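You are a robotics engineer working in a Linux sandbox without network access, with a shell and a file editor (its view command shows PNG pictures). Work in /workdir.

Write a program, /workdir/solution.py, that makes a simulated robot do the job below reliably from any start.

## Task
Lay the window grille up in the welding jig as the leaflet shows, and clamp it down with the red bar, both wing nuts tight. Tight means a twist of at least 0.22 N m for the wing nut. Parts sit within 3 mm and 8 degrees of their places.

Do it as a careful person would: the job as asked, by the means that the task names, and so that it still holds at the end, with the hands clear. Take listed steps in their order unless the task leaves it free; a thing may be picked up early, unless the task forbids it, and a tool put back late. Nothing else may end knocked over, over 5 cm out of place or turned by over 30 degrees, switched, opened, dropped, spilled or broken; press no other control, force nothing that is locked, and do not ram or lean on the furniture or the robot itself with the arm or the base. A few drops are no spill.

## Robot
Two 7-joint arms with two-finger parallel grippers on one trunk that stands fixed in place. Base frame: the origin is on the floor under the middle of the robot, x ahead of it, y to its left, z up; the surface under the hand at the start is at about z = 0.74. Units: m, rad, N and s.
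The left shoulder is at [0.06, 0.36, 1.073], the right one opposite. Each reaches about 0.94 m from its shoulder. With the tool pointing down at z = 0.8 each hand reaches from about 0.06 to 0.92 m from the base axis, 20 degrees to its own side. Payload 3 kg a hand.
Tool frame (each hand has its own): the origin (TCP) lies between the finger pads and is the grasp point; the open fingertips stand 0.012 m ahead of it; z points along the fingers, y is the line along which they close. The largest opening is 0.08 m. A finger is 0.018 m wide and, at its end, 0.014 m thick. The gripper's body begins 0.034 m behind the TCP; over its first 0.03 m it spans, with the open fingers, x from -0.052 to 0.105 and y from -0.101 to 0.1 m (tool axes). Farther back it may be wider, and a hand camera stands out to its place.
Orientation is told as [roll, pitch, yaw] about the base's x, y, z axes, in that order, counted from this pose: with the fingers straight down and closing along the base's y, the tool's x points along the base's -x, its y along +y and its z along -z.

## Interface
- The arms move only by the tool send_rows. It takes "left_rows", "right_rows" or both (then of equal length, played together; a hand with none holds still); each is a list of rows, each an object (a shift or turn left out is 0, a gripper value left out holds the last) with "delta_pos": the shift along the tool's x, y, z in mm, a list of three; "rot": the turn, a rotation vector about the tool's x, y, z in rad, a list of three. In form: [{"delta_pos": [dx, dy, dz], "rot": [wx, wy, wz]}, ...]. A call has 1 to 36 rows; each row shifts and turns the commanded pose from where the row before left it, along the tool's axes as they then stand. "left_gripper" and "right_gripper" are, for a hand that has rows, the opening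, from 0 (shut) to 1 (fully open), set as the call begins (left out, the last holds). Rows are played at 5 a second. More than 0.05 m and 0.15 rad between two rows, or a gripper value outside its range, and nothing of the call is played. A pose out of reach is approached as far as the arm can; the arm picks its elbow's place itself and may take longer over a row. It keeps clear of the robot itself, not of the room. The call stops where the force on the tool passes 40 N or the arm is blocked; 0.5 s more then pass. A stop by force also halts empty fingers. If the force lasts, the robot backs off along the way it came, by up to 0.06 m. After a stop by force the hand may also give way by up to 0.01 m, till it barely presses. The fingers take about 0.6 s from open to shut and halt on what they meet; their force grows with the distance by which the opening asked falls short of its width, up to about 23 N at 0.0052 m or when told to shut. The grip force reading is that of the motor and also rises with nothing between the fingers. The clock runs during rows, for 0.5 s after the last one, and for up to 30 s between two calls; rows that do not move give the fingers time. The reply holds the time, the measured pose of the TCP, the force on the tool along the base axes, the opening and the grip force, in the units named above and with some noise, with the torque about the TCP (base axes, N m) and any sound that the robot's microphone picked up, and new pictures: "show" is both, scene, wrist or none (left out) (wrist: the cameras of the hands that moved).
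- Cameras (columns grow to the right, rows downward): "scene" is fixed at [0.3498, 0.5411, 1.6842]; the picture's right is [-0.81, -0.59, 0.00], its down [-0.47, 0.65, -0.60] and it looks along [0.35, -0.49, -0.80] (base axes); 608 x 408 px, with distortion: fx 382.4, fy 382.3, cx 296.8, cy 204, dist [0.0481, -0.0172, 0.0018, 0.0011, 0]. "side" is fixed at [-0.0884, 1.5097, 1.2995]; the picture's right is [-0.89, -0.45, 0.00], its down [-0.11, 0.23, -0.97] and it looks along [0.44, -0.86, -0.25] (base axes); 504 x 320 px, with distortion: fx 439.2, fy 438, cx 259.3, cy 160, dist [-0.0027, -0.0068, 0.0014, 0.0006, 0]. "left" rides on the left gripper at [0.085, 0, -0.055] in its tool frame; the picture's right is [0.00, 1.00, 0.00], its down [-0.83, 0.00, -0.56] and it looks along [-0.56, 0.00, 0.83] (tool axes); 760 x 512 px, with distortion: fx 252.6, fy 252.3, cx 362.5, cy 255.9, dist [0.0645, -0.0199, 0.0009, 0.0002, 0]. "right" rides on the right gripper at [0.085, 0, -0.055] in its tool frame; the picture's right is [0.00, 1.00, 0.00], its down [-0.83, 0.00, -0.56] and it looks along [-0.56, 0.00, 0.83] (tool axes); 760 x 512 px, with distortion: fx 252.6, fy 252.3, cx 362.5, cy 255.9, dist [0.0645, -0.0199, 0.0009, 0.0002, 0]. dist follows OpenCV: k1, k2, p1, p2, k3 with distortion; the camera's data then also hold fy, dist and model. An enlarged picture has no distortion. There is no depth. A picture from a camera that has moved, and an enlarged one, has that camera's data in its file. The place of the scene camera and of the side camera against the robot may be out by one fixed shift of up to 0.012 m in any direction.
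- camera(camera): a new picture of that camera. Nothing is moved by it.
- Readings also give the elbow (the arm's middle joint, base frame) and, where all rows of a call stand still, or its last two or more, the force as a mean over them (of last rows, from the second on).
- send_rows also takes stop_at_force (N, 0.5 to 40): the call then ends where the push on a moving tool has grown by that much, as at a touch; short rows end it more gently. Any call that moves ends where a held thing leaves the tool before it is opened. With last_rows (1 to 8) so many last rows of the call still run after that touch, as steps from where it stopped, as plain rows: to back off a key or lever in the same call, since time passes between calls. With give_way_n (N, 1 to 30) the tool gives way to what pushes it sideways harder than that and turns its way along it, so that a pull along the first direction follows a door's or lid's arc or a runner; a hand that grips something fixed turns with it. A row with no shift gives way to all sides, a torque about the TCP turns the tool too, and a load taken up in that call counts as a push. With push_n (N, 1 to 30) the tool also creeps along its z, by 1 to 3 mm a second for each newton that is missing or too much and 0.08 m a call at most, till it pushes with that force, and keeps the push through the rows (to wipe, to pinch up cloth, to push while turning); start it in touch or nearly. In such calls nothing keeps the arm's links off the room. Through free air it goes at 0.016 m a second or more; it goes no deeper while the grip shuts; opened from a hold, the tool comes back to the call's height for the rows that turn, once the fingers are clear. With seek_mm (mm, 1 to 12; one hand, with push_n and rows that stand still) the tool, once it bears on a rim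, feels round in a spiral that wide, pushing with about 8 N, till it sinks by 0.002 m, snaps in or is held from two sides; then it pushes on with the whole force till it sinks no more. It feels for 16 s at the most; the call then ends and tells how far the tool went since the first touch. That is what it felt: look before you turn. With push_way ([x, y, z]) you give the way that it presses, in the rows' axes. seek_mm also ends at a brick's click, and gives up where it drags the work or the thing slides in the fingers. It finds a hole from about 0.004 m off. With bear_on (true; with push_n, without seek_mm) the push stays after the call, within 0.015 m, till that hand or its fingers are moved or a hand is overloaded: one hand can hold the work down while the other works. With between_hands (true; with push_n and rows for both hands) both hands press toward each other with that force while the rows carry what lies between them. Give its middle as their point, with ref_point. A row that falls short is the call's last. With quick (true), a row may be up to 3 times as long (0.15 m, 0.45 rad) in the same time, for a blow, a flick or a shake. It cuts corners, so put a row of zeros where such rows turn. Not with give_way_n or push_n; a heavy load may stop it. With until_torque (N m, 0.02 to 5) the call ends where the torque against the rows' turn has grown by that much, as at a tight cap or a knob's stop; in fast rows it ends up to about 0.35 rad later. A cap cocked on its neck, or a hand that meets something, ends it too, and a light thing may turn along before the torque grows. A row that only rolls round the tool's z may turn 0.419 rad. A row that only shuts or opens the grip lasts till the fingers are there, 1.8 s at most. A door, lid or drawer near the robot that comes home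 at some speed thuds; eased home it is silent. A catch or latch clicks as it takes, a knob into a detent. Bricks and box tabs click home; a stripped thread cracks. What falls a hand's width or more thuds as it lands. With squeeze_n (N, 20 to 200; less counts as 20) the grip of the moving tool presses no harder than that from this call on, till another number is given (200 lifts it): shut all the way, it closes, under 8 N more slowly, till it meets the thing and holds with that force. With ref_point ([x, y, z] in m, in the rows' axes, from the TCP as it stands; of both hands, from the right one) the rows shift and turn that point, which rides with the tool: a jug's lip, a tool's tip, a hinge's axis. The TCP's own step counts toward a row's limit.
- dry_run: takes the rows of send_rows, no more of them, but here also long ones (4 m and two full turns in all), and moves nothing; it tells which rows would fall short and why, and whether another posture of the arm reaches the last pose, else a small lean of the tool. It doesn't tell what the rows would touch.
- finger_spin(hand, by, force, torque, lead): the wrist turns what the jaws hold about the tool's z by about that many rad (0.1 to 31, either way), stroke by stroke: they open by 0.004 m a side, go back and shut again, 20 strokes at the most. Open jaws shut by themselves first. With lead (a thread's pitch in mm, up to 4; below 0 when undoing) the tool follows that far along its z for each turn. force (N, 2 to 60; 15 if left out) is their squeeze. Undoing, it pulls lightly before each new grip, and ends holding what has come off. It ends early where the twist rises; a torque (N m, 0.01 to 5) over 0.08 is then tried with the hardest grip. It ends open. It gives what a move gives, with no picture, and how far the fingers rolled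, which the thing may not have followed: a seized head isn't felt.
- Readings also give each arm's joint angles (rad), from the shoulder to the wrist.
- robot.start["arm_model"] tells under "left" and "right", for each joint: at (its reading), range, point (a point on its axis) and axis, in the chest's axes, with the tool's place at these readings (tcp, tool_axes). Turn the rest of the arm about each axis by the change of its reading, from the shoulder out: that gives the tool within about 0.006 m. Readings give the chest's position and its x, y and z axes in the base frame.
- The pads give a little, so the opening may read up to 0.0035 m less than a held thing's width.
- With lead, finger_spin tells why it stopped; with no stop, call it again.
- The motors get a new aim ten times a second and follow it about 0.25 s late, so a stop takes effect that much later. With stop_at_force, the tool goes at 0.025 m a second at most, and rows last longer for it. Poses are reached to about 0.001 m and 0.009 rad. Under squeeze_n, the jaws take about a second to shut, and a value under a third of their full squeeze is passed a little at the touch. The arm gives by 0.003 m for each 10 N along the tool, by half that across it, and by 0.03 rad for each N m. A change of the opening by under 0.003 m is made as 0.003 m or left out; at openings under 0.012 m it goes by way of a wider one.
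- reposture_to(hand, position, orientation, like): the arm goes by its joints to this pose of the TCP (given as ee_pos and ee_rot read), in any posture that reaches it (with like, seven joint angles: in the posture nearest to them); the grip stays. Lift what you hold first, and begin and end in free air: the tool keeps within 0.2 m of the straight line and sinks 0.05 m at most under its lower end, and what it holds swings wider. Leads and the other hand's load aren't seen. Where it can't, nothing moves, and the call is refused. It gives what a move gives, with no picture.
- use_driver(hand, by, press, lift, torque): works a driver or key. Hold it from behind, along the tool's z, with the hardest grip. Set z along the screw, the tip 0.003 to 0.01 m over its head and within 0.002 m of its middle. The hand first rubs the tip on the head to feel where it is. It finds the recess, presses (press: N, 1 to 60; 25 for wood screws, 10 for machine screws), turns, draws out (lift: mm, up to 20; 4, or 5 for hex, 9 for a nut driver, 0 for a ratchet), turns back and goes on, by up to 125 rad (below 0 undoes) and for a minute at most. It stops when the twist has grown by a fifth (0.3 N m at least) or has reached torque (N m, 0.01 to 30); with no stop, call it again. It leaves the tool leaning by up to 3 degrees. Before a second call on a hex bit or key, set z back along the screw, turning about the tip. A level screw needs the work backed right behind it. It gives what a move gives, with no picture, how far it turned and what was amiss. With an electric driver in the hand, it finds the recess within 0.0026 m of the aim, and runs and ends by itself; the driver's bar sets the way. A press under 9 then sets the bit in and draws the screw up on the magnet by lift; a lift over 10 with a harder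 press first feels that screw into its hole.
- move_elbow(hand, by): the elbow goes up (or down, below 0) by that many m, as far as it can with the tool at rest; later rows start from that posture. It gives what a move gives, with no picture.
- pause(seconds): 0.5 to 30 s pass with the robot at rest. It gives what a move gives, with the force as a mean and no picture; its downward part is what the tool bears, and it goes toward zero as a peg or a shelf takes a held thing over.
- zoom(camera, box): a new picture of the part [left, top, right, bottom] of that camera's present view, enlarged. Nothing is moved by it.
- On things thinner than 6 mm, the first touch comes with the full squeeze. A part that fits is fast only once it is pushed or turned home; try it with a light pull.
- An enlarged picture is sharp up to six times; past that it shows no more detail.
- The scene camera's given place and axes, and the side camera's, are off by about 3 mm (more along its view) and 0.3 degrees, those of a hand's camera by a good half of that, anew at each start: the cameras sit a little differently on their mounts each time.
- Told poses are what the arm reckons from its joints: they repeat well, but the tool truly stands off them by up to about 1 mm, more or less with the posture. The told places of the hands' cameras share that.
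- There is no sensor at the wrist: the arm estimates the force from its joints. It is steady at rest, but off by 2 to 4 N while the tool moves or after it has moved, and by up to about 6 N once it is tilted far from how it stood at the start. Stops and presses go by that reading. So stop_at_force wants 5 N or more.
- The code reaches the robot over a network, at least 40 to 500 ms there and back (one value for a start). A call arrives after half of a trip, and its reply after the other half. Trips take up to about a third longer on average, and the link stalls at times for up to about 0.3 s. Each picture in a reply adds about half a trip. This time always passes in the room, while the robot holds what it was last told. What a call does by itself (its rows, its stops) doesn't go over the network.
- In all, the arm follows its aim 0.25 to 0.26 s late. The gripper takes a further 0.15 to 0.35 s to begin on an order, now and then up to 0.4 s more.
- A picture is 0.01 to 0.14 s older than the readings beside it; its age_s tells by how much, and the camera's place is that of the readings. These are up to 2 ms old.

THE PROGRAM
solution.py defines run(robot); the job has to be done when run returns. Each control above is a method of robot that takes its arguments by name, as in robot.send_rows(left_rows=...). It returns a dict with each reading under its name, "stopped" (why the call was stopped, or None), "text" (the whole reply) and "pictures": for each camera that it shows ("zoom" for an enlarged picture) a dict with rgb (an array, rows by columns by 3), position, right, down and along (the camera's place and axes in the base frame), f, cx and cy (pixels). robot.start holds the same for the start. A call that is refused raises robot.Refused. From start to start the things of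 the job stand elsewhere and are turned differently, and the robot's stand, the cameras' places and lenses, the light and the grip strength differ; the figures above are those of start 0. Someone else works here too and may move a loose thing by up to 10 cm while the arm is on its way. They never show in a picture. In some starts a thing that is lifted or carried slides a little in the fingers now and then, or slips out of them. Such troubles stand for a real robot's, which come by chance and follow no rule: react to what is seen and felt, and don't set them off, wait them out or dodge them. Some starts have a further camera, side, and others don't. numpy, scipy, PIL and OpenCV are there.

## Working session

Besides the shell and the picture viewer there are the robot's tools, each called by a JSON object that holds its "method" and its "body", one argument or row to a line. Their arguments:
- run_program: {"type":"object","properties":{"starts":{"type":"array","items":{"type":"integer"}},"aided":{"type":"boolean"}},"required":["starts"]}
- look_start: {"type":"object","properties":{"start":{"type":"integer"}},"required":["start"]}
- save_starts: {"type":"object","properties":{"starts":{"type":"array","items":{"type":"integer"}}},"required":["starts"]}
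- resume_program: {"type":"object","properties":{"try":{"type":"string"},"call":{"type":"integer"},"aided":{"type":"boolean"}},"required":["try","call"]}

Start 0 reads:
time: 0.0
left_ee_pos: [0.4051, 0.0649, 1.067]
left_ee_rot: [0.0, 0.0, 0.0]
left_force: [0.0, 0.0, 0.0]
left_torque: [0.0, 0.0, 0.0]
left_width: 0.0799
left_grasp_force: 0.2
left_joint angles: [0.559, -0.278, 0.141, 2.381, 0.045, 1.037, 0.672]
left_elbow: [0.047, 0.3541, 1.399]
right_ee_pos: [0.5674, -0.4057, 1.0429]
right_ee_rot: [0.0, 0.0, 0.002]
right_force: [0.0, 0.0, 0.0]
right_torque: [0.0, 0.0, 0.0]
right_width: 0.0799
right_grasp_force: 0.1
right_joint angles: [-0.112, -0.082, 0.021, 2.243, 0.002, 0.981, -0.093]
right_elbow: [0.116, -0.365, 1.3951]
chest position: [-0.0001, 0.0, 1.0731]
chest axes: [[1.0, 0.0004, 0.0], [-0.0004, 1.0, 0.0], [0.0, 0.0, 1.0]]
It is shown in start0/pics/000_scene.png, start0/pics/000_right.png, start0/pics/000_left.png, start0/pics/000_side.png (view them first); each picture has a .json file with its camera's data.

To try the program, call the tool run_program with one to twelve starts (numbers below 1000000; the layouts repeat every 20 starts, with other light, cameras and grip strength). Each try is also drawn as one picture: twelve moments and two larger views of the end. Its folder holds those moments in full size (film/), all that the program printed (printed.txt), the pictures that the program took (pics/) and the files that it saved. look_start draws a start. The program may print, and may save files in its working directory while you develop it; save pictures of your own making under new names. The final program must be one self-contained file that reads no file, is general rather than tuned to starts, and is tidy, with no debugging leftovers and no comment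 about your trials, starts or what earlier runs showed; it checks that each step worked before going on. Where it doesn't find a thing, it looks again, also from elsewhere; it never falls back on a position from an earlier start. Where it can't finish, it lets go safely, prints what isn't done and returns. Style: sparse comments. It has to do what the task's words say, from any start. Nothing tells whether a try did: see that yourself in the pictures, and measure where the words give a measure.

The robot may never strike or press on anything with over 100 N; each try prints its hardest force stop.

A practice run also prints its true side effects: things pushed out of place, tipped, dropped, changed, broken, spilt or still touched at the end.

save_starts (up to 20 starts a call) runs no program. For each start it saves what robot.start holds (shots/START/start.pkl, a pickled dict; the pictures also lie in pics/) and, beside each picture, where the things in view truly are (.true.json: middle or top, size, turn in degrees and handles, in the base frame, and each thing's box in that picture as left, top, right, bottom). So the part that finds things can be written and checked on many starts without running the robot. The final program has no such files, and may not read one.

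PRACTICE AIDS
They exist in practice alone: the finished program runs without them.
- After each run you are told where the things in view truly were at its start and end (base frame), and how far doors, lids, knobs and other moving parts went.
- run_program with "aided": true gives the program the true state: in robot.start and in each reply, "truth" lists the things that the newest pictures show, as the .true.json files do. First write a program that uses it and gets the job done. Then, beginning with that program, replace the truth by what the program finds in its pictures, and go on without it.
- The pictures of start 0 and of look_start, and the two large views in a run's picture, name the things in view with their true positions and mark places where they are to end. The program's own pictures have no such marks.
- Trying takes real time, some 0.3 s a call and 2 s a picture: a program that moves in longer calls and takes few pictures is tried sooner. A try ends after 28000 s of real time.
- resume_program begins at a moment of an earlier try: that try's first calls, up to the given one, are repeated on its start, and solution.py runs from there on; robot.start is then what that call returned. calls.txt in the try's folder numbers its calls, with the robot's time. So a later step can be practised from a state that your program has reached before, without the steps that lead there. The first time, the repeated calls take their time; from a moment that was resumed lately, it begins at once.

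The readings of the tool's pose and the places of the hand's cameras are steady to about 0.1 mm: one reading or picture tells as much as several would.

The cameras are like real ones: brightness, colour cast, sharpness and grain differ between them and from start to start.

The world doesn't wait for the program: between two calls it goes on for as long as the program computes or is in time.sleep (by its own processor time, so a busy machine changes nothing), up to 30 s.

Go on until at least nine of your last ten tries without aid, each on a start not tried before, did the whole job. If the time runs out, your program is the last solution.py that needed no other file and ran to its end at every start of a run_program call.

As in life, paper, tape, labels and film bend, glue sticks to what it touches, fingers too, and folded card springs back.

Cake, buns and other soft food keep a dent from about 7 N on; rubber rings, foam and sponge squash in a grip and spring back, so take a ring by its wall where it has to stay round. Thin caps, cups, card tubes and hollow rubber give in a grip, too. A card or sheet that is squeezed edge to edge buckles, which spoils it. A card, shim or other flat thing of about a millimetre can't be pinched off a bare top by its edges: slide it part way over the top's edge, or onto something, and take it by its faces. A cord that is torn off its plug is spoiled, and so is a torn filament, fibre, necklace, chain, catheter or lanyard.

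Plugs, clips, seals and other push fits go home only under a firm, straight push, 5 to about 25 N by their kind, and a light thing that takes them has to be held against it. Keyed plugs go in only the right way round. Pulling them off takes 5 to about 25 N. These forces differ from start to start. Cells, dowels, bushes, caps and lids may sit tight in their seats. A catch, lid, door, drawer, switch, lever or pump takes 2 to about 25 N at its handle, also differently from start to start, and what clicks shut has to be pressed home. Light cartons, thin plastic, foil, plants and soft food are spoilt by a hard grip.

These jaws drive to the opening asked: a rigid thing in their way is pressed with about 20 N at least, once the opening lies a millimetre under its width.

```bash
cd /workdir && ls -laR . | head -50 && cat start0/pics/*.json
```

```text
.:
total 16
drwxr-xr-x  4 agent agent 4096 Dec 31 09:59 .
drwxr-xr-x 22 root  root  4096 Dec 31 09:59 ..
drwxr-xr-x  2 agent agent 4096 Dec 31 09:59 pics
drwxr-xr-x  3 agent agent 4096 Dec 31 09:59 start0

./pics:
total 8
drwxr-xr-x 2 agent agent 4096 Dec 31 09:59 .
drwxr-xr-x 4 agent agent 4096 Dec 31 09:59 ..

./start0:
total 12
drwxr-xr-x 3 agent agent 4096 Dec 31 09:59 .
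drwxr-xr-x 4 agent agent 4096 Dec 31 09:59 ..
drwxr-xr-x 2 agent agent 4096 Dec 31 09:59 pics

./start0/pics:
total 1616
drwxr-xr-x 2 agent agent   4096 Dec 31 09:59 .
drwxr-xr-x 3 agent agent   4096 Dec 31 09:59 ..
-rw-r--r-- 1 agent agent    271 Jan  1  1970 000_left.json
-rw-r--r-- 1 agent agent 477031 Jan  1  1970 000_left.png
-rw-r--r-- 1 agent agent    274 Jan  1  1970 000_right.json
-rw-r--r-- 1 agent agent 517807 Jan  1  1970 000_right.png
-rw-r--r-- 1 agent agent    275 Jan  1  1970 000_scene.json
-rw-r--r-- 1 agent agent 344327 Jan  1  1970 000_scene.png
-rw-r--r-- 1 agent agent    279 Jan  1  1970 000_side.json
-rw-r--r-- 1 agent agent 278589 Jan  1  1970 000_side.png
{"position": [0.3206, 0.0645, 1.123], "right": [-0.0007, 1.0, 0.0007], "down": [0.827, 0.0002, 0.5621], "along": [0.5621, 0.0009, -0.8271], "f": 252.6, "cx": 362.5, "cy": 255.9, "fy": 252.3, "dist": [0.0645, -0.0199, 0.0009, 0.0002, 0], "model": "radial", "age_s": 0.098}{"position": [0.4818, -0.4065, 1.0967], "right": [-0.0007, 1.0, 0.0009], "down": [0.8265, 0.0001, 0.5629], "along": [0.5629, 0.0011, -0.8265], "f": 252.6, "cx": 362.5, "cy": 255.9, "fy": 252.3, "dist": [0.0645, -0.0199, 0.0009, 0.0002, 0], "model": "radial", "age_s": 0.106}{"position": [0.3498, 0.5411, 1.6842], "right": [-0.8103, -0.586, 0.0], "down": [-0.469, 0.6486, -0.5994], "along": [0.3512, -0.4857, -0.8004], "f": 382.4, "cx": 296.8, "cy": 204.0, "fy": 382.3, "dist": [0.0481, -0.0172, 0.0018, 0.0011, 0], "model": "radial", "age_s": 0.105}{"position": [-0.0884, 1.5097, 1.2995], "right": [-0.8924, -0.4512, 0.0], "down": [-0.1144, 0.2263, -0.9673], "along": [0.4364, -0.8633, -0.2536], "f": 439.2, "cx": 259.3, "cy": 160.0, "fy": 438.0, "dist": [-0.0027, -0.0068, 0.0014, 0.0006, 0], "model": "radial", "age_s": 0.106}
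```

View /workdir/start0/pics/000_scene.png

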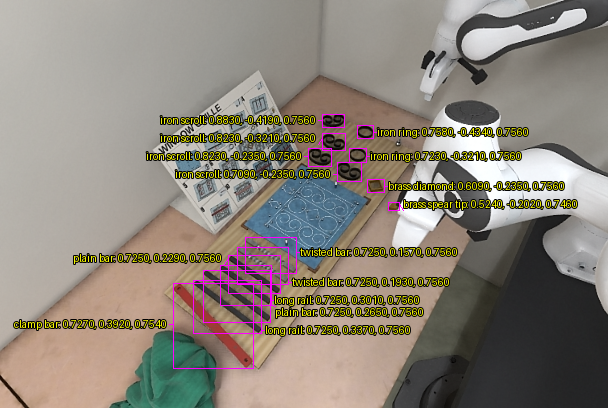

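View /workdir/start0/pics/000_right.png

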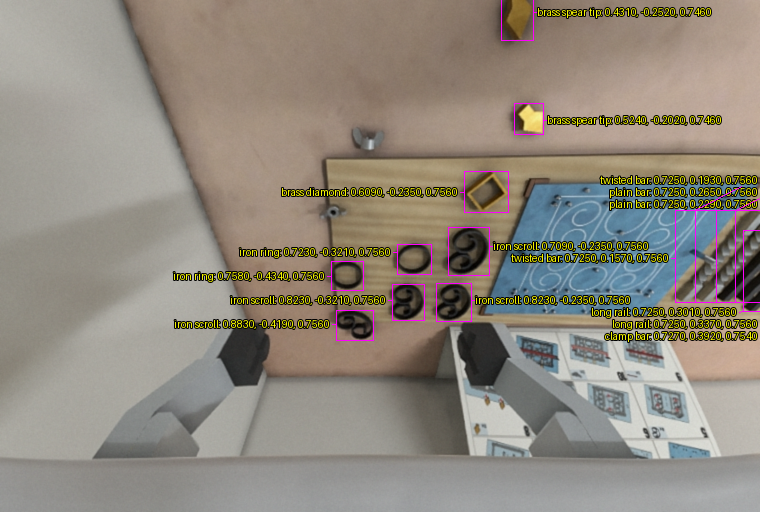

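View /workdir/start0/pics/000_left.png

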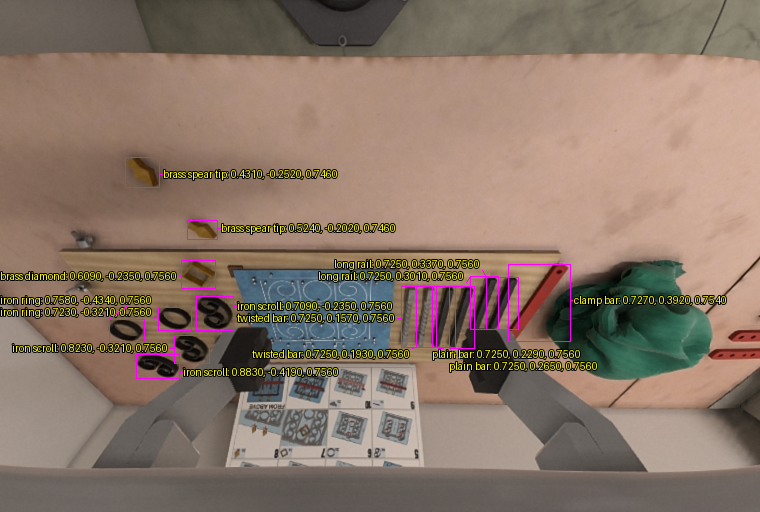

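View /workdir/start0/pics/000_side.png

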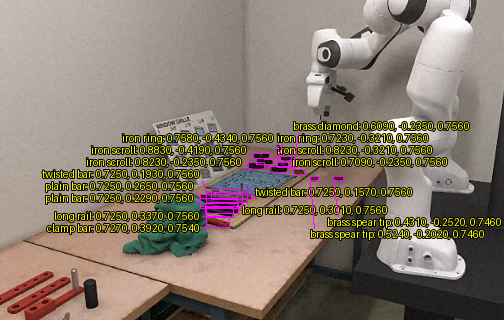

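{"method": "save_starts", "body": {
  "starts": [0,1,2,3,4,5,6,7,8,9,10,11,12,13,14,15,16,17,18,19]
}}

```text
shots/0: start.pkl, pics/000_scene.true.json, pics/000_right.true.json, pics/000_left.true.json, pics/000_side.true.json
shots/1: start.pkl, pics/000_scene.true.json, pics/000_right.true.json, pics/000_left.true.json, pics/000_side.true.json
shots/2: start.pkl, pics/000_scene.true.json, pics/000_right.true.json, pics/000_left.true.json, pics/000_side.true.json
shots/3: start.pkl, pics/000_scene.true.json, pics/000_right.true.json, pics/000_left.true.json, pics/000_side.true.json
shots/4: start.pkl, pics/000_scene.true.json, pics/000_right.true.json, pics/000_left.true.json, pics/000_side.true.json
shots/5: start.pkl, pics/000_scene.true.json, pics/000_right.true.json, pics/000_left.true.json, pics/000_side.true.json
shots/6: start.pkl, pics/000_scene.true.json, pics/000_right.true.json, pics/000_left.true.json, pics/000_side.true.json
shots/7: start.pkl, pics/000_scene.true.json, pics/000_right.true.json, pics/000_left.true.json, pics/000_side.true.json
shots/8: start.pkl, pics/000_scene.true.json, pics/000_right.true.json, pics/000_left.true.json, pics/000_side.true.json
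shots/9: start.pkl, pics/000_scene.true.json, pics/000_right.true.json, pics/000_left.true.json, pics/000_side.true.json
shots/10: start.pkl, pics/000_scene.true.json, pics/000_right.true.json, pics/000_left.true.json, pics/000_side.true.json
shots/11: start.pkl, pics/000_scene.true.json, pics/000_right.true.json, pics/000_left.true.json, pics/000_side.true.json
shots/12: start.pkl, pics/000_scene.true.json, pics/000_right.true.json, pics/000_left.true.json, pics/000_side.true.json
shots/13: start.pkl, pics/000_scene.true.json, pics/000_right.true.json, pics/000_left.true.json, pics/000_side.true.json
shots/14: start.pkl, pics/000_scene.true.json, pics/000_right.true.json, pics/000_left.true.json, pics/000_side.true.json
shots/15: start.pkl, pics/000_scene.true.json, pics/000_right.true.json, pics/000_left.true.json, pics/000_side.true.json
shots/16: start.pkl, pics/000_scene.true.json, pics/000_right.true.json, pics/000_left.true.json, pics/000_side.true.json
shots/17: start.pkl, pics/000_scene.true.json, pics/000_right.true.json, pics/000_left.true.json, pics/000_side.true.json
shots/18: start.pkl, pics/000_scene.true.json, pics/000_right.true.json, pics/000_left.true.json, pics/000_side.true.json
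shots/19: start.pkl, pics/000_scene.true.json, pics/000_right.true.json, pics/000_left.true.json, pics/000_side.true.json
```

```bash
cd /workdir && ls -R shots/0 && cat shots/0/pics/000_scene.true.json && echo && cat shots/0/pics/000_right.true.json && python3 -c "
import pickle
d=pickle.load(open('shots/0/start.pkl','rb'))
for k,v in d.items():
    if k=='pictures':
        for c,p in v.items(): print(c,{a:(b if a!='rgb' else b.shape) for a,b in p.items()})
    else: print(k,v)
"; nproc; free -g; python3 -c "import cv2,scipy,numpy,sys;print(cv2.__version__,scipy.__version__,numpy.__version__,sys.version)"; pip list 2>/dev/null
```

```text
shots/0:
pics
start.pkl

shots/0/pics:
000_left.json
000_left.png
000_left.true.json
000_right.json
000_right.png
000_right.true.json
000_scene.json
000_scene.png
000_scene.true.json
000_side.json
000_side.png
000_side.true.json
{"time_s": 0.0, "things": [{"name": "long rail", "centre": [0.725, 0.301, 0.756], "size": [0.012, 0.219, 0.012], "yaw": -90.0, "tilt": 0, "foot_top_z": [0.75, 0.762], "box": [203, 270, 270, 322]}, {"name": "long rail", "centre": [0.725, 0.337, 0.756], "size": [0.012, 0.219, 0.012], "yaw": -90.0, "tilt": 0, "foot_top_z": [0.75, 0.762], "box": [193, 280, 261, 333]}, {"name": "plain bar", "centre": [0.725, 0.229, 0.756], "size": [0.012, 0.168, 0.012], "yaw": -90.0, "tilt": 0, "foot_top_z": [0.75, 0.762], "box": [228, 255, 280, 293]}, {"name": "plain bar", "centre": [0.725, 0.265, 0.756], "size": [0.012, 0.168, 0.012], "yaw": -90.0, "tilt": 0, "foot_top_z": [0.75, 0.762], "box": [220, 265, 271, 305]}, {"name": "twisted bar", "centre": [0.725, 0.157, 0.756], "size": [0.012, 0.168, 0.012], "yaw": -90.0, "tilt": 0, "foot_top_z": [0.75, 0.762], "box": [245, 237, 296, 273]}, {"name": "twisted bar", "centre": [0.725,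 0.193, 0.756], "size": [0.012, 0.168, 0.012], "yaw": -90.0, "tilt": 0, "foot_top_z": [0.75, 0.762], "box": [237, 247, 288, 284]}, {"name": "iron scroll", "centre": [0.823, -0.235, 0.756], "size": [0.056, 0.083, 0.012], "yaw": -90.0, "tilt": 0, "foot_top_z": [0.75, 0.762], "box": [308, 148, 331, 166]}, {"name": "iron scroll", "centre": [0.823, -0.321, 0.756], "size": [0.056, 0.083, 0.012], "yaw": -90.0, "tilt": 0, "foot_top_z": [0.75, 0.762], "box": [322, 133, 345, 150]}, {"name": "iron scroll", "centre": [0.883, -0.419, 0.756], "size": [0.056, 0.083, 0.012], "yaw": -45.0, "tilt": 0, "foot_top_z": [0.75, 0.762], "box": [322, 114, 344, 127]}, {"name": "iron scroll", "centre": [0.709, -0.235, 0.756], "size": [0.056, 0.083, 0.012], "yaw": -90.0, "tilt": 0, "foot_top_z": [0.75, 0.762], "box": [337, 162, 361, 181]}, {"name": "iron ring", "centre": [0.723, -0.321, 0.756], "size": [0.056, 0.056, 0.012], "yaw": -90.0, "tilt": 0, "foot_top_z": [0.75, 0.762], "box": [349, 148, 366, 162]}, {"name": "iron ring", "centre": [0.758, -0.434, 0.756], "size": [0.056, 0.056, 0.012], "yaw": -13.0, "tilt": 0, "foot_top_z": [0.75, 0.762], "box": [357, 125, 373, 138]}, {"name": "brass diamond", "centre": [0.609, -0.235, 0.756], "size": [0.055, 0.055, 0.012], "yaw": -90.0, "tilt": 0, "foot_top_z": [0.75, 0.762], "box": [367, 179, 384, 192]}, {"name": "brass spear tip", "centre": [0.431, -0.252, 0.746], "size": [0.024, 0.04, 0.012], "yaw": -68.0, "tilt": 0, "foot_top_z": [0.74, 0.752]}, {"name": "brass spear tip", "centre": [0.524, -0.202, 0.746], "size": [0.024, 0.04, 0.012], "yaw": -38.0, "tilt": 0, "foot_top_z": [0.74, 0.752], "box": [388, 202, 399, 210]}, {"name": "clamp bar", "centre": [0.727, 0.392, 0.754], "size": [0.022, 0.284, 0.008], "yaw": 83.0, "tilt": 0, "foot_top_z": [0.75, 0.758],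 "box": [173, 283, 253, 368]}]}
{"time_s": 0.0, "things": [{"name": "long rail", "centre": [0.725, 0.301, 0.756], "size": [0.012, 0.219, 0.012], "yaw": -90.0, "tilt": 0, "foot_top_z": [0.75, 0.762], "box": [743, 230, 812, 311]}, {"name": "long rail", "centre": [0.725, 0.337, 0.756], "size": [0.012, 0.219, 0.012], "yaw": -90.0, "tilt": 0, "foot_top_z": [0.75, 0.762], "box": [761, 250, 813, 311]}, {"name": "plain bar", "centre": [0.725, 0.229, 0.756], "size": [0.012, 0.168, 0.012], "yaw": -90.0, "tilt": 0, "foot_top_z": [0.75, 0.762], "box": [716, 210, 806, 302]}, {"name": "plain bar", "centre": [0.725, 0.265, 0.756], "size": [0.012, 0.168, 0.012], "yaw": -90.0, "tilt": 0, "foot_top_z": [0.75, 0.762], "box": [735, 210, 812, 302]}, {"name": "twisted bar", "centre": [0.725, 0.157, 0.756], "size": [0.012, 0.168, 0.012], "yaw": -90.0, "tilt": 0, "foot_top_z": [0.75, 0.762], "box": [675, 210, 767, 302]}, {"name": "twisted bar", "centre": [0.725, 0.193, 0.756], "size": [0.012, 0.168, 0.012], "yaw": -90.0, "tilt": 0, "foot_top_z": [0.75, 0.762], "box": [695, 210, 788, 302]}, {"name": "iron scroll", "centre": [0.823, -0.235, 0.756], "size": [0.056, 0.083, 0.012], "yaw": -90.0, "tilt": 0, "foot_top_z": [0.75, 0.762], "box": [436, 283, 471, 321]}, {"name": "iron scroll", "centre": [0.823, -0.321, 0.756], "size": [0.056, 0.083, 0.012], "yaw": -90.0, "tilt": 0, "foot_top_z": [0.75, 0.762], "box": [392, 284, 424, 320]}, {"name": "iron scroll", "centre": [0.883, -0.419, 0.756], "size": [0.056, 0.083, 0.012], "yaw": -45.0, "tilt": 0, "foot_top_z": [0.75, 0.762], "box": [336, 310, 373, 340]}, {"name": "iron scroll", "centre": [0.709, -0.235, 0.756], "size": [0.056, 0.083, 0.012], "yaw": -90.0, "tilt": 0, "foot_top_z": [0.75, 0.762], "box": [448, 227, 489, 275]}, {"name": "iron ring", "centre":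 [0.723, -0.321, 0.756], "size": [0.056, 0.056, 0.012], "yaw": -90.0, "tilt": 0, "foot_top_z": [0.75, 0.762], "box": [397, 244, 431, 274]}, {"name": "iron ring", "centre": [0.758, -0.434, 0.756], "size": [0.056, 0.056, 0.012], "yaw": -13.0, "tilt": 0, "foot_top_z": [0.75, 0.762], "box": [331, 261, 363, 290]}, {"name": "brass diamond", "centre": [0.609, -0.235, 0.756], "size": [0.055, 0.055, 0.012], "yaw": -90.0, "tilt": 0, "foot_top_z": [0.75, 0.762], "box": [464, 171, 508, 212]}, {"name": "brass spear tip", "centre": [0.431, -0.252, 0.746], "size": [0.024, 0.04, 0.012], "yaw": -68.0, "tilt": 0, "foot_top_z": [0.74, 0.752], "box": [501, -16, 533, 40]}, {"name": "brass spear tip", "centre": [0.524, -0.202, 0.746], "size": [0.024, 0.04, 0.012], "yaw": -38.0, "tilt": 0, "foot_top_z": [0.74, 0.752], "box": [514, 103, 543, 134]}, {"name": "clamp bar", "centre": [0.727, 0.392, 0.754], "size": [0.022, 0.284, 0.008], "yaw": 83.0, "tilt": 0, "foot_top_z": [0.75, 0.758], "box": [763, 273, 813, 323]}]}stopped None
text time: 0.0
left_ee_pos: [0.4051, 0.0649, 1.067]
left_ee_rot: [0.0, 0.0, 0.0]
left_force: [0.0, 0.0, 0.0]
left_torque: [0.0, 0.0, 0.0]
left_width: 0.0799
left_grasp_force: 0.2
left_joint angles: [0.559, -0.278, 0.141, 2.381, 0.045, 1.037, 0.672]
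left_elbow: [0.047, 0.3541, 1.399]
right_ee_pos: [0.5674, -0.4057, 1.0429]
right_ee_rot: [0.0, 0.0, 0.002]
right_force: [0.0, 0.0, 0.0]
right_torque: [0.0, 0.0, 0.0]
right_width: 0.0799
right_grasp_force: 0.1
right_joint angles: [-0.112, -0.082, 0.021, 2.243, 0.002, 0.981, -0.093]
right_elbow: [0.116, -0.365, 1.3951]
chest position: [-0.0001, 0.0, 1.0731]
chest axes: [[1.0, 0.0004, 0.0], [-0.0004, 1.0, 0.0], [0.0, 0.0, 1.0]]
time 0.0
left_ee_pos [0.4051, 0.0649, 1.067]
left_ee_rot [0.0, 0.0, 0.0]
left_force [0.0, 0.0, 0.0]
left_torque [0.0, 0.0, 0.0]
left_width 0.0799
left_grasp_force 0.2
left_joint angles [0.559, -0.278, 0.141, 2.381, 0.045, 1.037, 0.672]
left_elbow [0.047, 0.3541, 1.399]
right_ee_pos [0.5674, -0.4057, 1.0429]
right_ee_rot [0.0, 0.0, 0.002]
right_force [0.0, 0.0, 0.0]
right_torque [0.0, 0.0, 0.0]
right_width 0.0799
right_grasp_force 0.1
right_joint angles [-0.112, -0.082, 0.021, 2.243, 0.002, 0.981, -0.093]
right_elbow [0.116, -0.365, 1.3951]
chest position [-0.0001, 0.0, 1.0731]
chest axes [[1.0, 0.0004, 0.0], [-0.0004, 1.0, 0.0], [0.0, 0.0, 1.0]]
scene {'position': array([0.3498, 0.5411, 1.6842]), 'right': array([-0.8103, -0.586 ,  0.    ]), 'down': array([-0.469 ,  0.6486, -0.5994]), 'along': array([ 0.3512, -0.4857, -0.8004]), 'f': 382.4, 'cx': 296.8, 'cy': 204.0, 'fy': 382.3, 'dist': array([ 0.0481, -0.0172,  0.0018,  0.0011,  0.    ]), 'model': 'radial', 'age_s': 0.105, 'rgb': (408, 608, 3)}
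right {'position': array([ 0.4818, -0.4065,  1.0967]), 'right': array([-7.e-04,  1.e+00,  9.e-04]), 'down': array([8.265e-01, 1.000e-04, 5.629e-01]), 'along': array([ 0.5629,  0.0011, -0.8265]), 'f': 252.6, 'cx': 362.5, 'cy': 255.9, 'fy': 252.3, 'dist': array([ 0.0645, -0.0199,  0.0009,  0.0002,  0.    ]), 'model': 'radial', 'age_s': 0.106, 'rgb': (512, 760, 3)}
left {'position': array([0.3206, 0.0645, 1.123 ]), 'right': array([-7.e-04,  1.e+00,  7.e-04]), 'down': array([8.270e-01, 2.000e-04, 5.621e-01]), 'along': array([ 0.5621,  0.0009, -0.8271]), 'f': 252.6, 'cx': 362.5, 'cy': 255.9, 'fy': 252.3, 'dist': array([ 0.0645, -0.0199,  0.0009,  0.0002,  0.    ]), 'model': 'radial', 'age_s': 0.098, 'rgb': (512, 760, 3)}
side {'position': array([-0.0884,  1.5097,  1.2995]), 'right': array([-0.8924, -0.4512,  0.    ]), 'down': array([-0.1144,  0.2263, -0.9673]), 'along': array([ 0.4364, -0.8633, -0.2536]), 'f': 439.2, 'cx': 259.3, 'cy': 160.0, 'fy': 438.0, 'dist': array([-0.0027, -0.0068,  0.0014,  0.0006,  0.    ]), 'model': 'radial', 'age_s': 0.106, 'rgb': (320, 504, 3)}
arm_model {'left': {'at': [0.55816, -0.27681, 0.14137, 2.38063, 0.04538, 1.0362, 0.6716], 'range': [[-2.86234, 2.86234], [-1.72788, 1.72788], [-2.86234, 2.86234], [0.10472, 3.03687], [-2.86234, 2.86234], [-0.57596, 3.12414], [-3.64774, 2.07694]], 'point': [[0.06, 0.36, 0.0], [0.06, 0.36, 0.0], [-0.0132, 0.4057, 0.304], [0.0472, 0.3543, 0.3263], [0.3364, 0.1197, 0.2013], [0.3364, 0.1197, 0.2013], [0.4053, 0.065, 0.0943]], 'axis': [[0.0, 0.0, -1.0], [0.5297, 0.8482, 0.0], [0.2318, -0.1447, -0.9619], [0.6394, 0.7679, 0.0385], [-0.6734, 0.5352, 0.51], [0.622, 0.7831, -0.0004], [0.0008, -0.0001, 1.0]], 'slides': [False, False, False, False, False, False, False], 'tcp': [0.4052, 0.065, -0.0057], 'tool_axes': [[-1.0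, -0.0003, 0.0008], [-0.0003, 1.0, 0.0001], [-0.0008, 0.0001, -1.0]]}, 'right': {'at': [-0.11135, -0.08221, 0.02059, 2.24257, 0.00209, 0.98105, -0.09268], 'range': [[-2.86234, 2.86234], [-1.72788, 1.72788], [-2.86234, 2.86234], [0.10472, 3.03687], [-2.86234, 2.86234], [-0.57596, 3.12414], [-3.64774, 2.07694]], 'point': [[0.06, -0.36, 0.0], [0.06, -0.36, 0.0], [0.0342, -0.3571, 0.3149], [0.1161, -0.3646, 0.3217], [0.4796, -0.3979, 0.1768], [0.4796, -0.3979, 0.1768], [0.5672, -0.406, 0.0698]], 'axis': [[0.0, 0.0, 1.0], [0.1111, 0.9938, 0.0], [-0.0817, 0.0091, 0.9966], [0.0907, 0.9959, -0.0017], [0.8277, -0.0764, -0.556], [0.0919, 0.9958, 0.0001], [0.0002, 0.0001, -1.0]], 'slides': [False, False, False, False, False, False, False], 'tcp': [0.5673, -0.406, -0.0302], 'tool_axes': [[-1.0, -0.0007, -0.0002], [-0.0007, 1.0, 0.0001], [0.0002, 0.0001, -1.0]]}}
2
               total        used        free      shared  buff/cache   available
Mem:               3           0           3           0           0           3
Swap:              0           0           0
4.12.0 1.16.1 2.3.5 3.13.15 (main, Aug  5 2026, 12:25:43) [GCC 15.3.0]
```

```bash
cd /workdir && mkdir -p v && python3 -c "
from PIL import Image
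for cam in ['scene','left','right']:
  for k in range(2):
    ims=[Image.open(f'shots/{i}/pics/000_{cam}.png').convert('RGB') for i in range(k*10,k*10+10)]
    W,H=640,430
    M=Image.new('RGB',(W*3,H*4))
    for j,im in enumerate(ims): M.paste(im.resize((W,H)),((j%3)*W,(j//3)*H))
    M.save(f'v/m_{cam}{k}.png')
"
```

```text
(no output)
```

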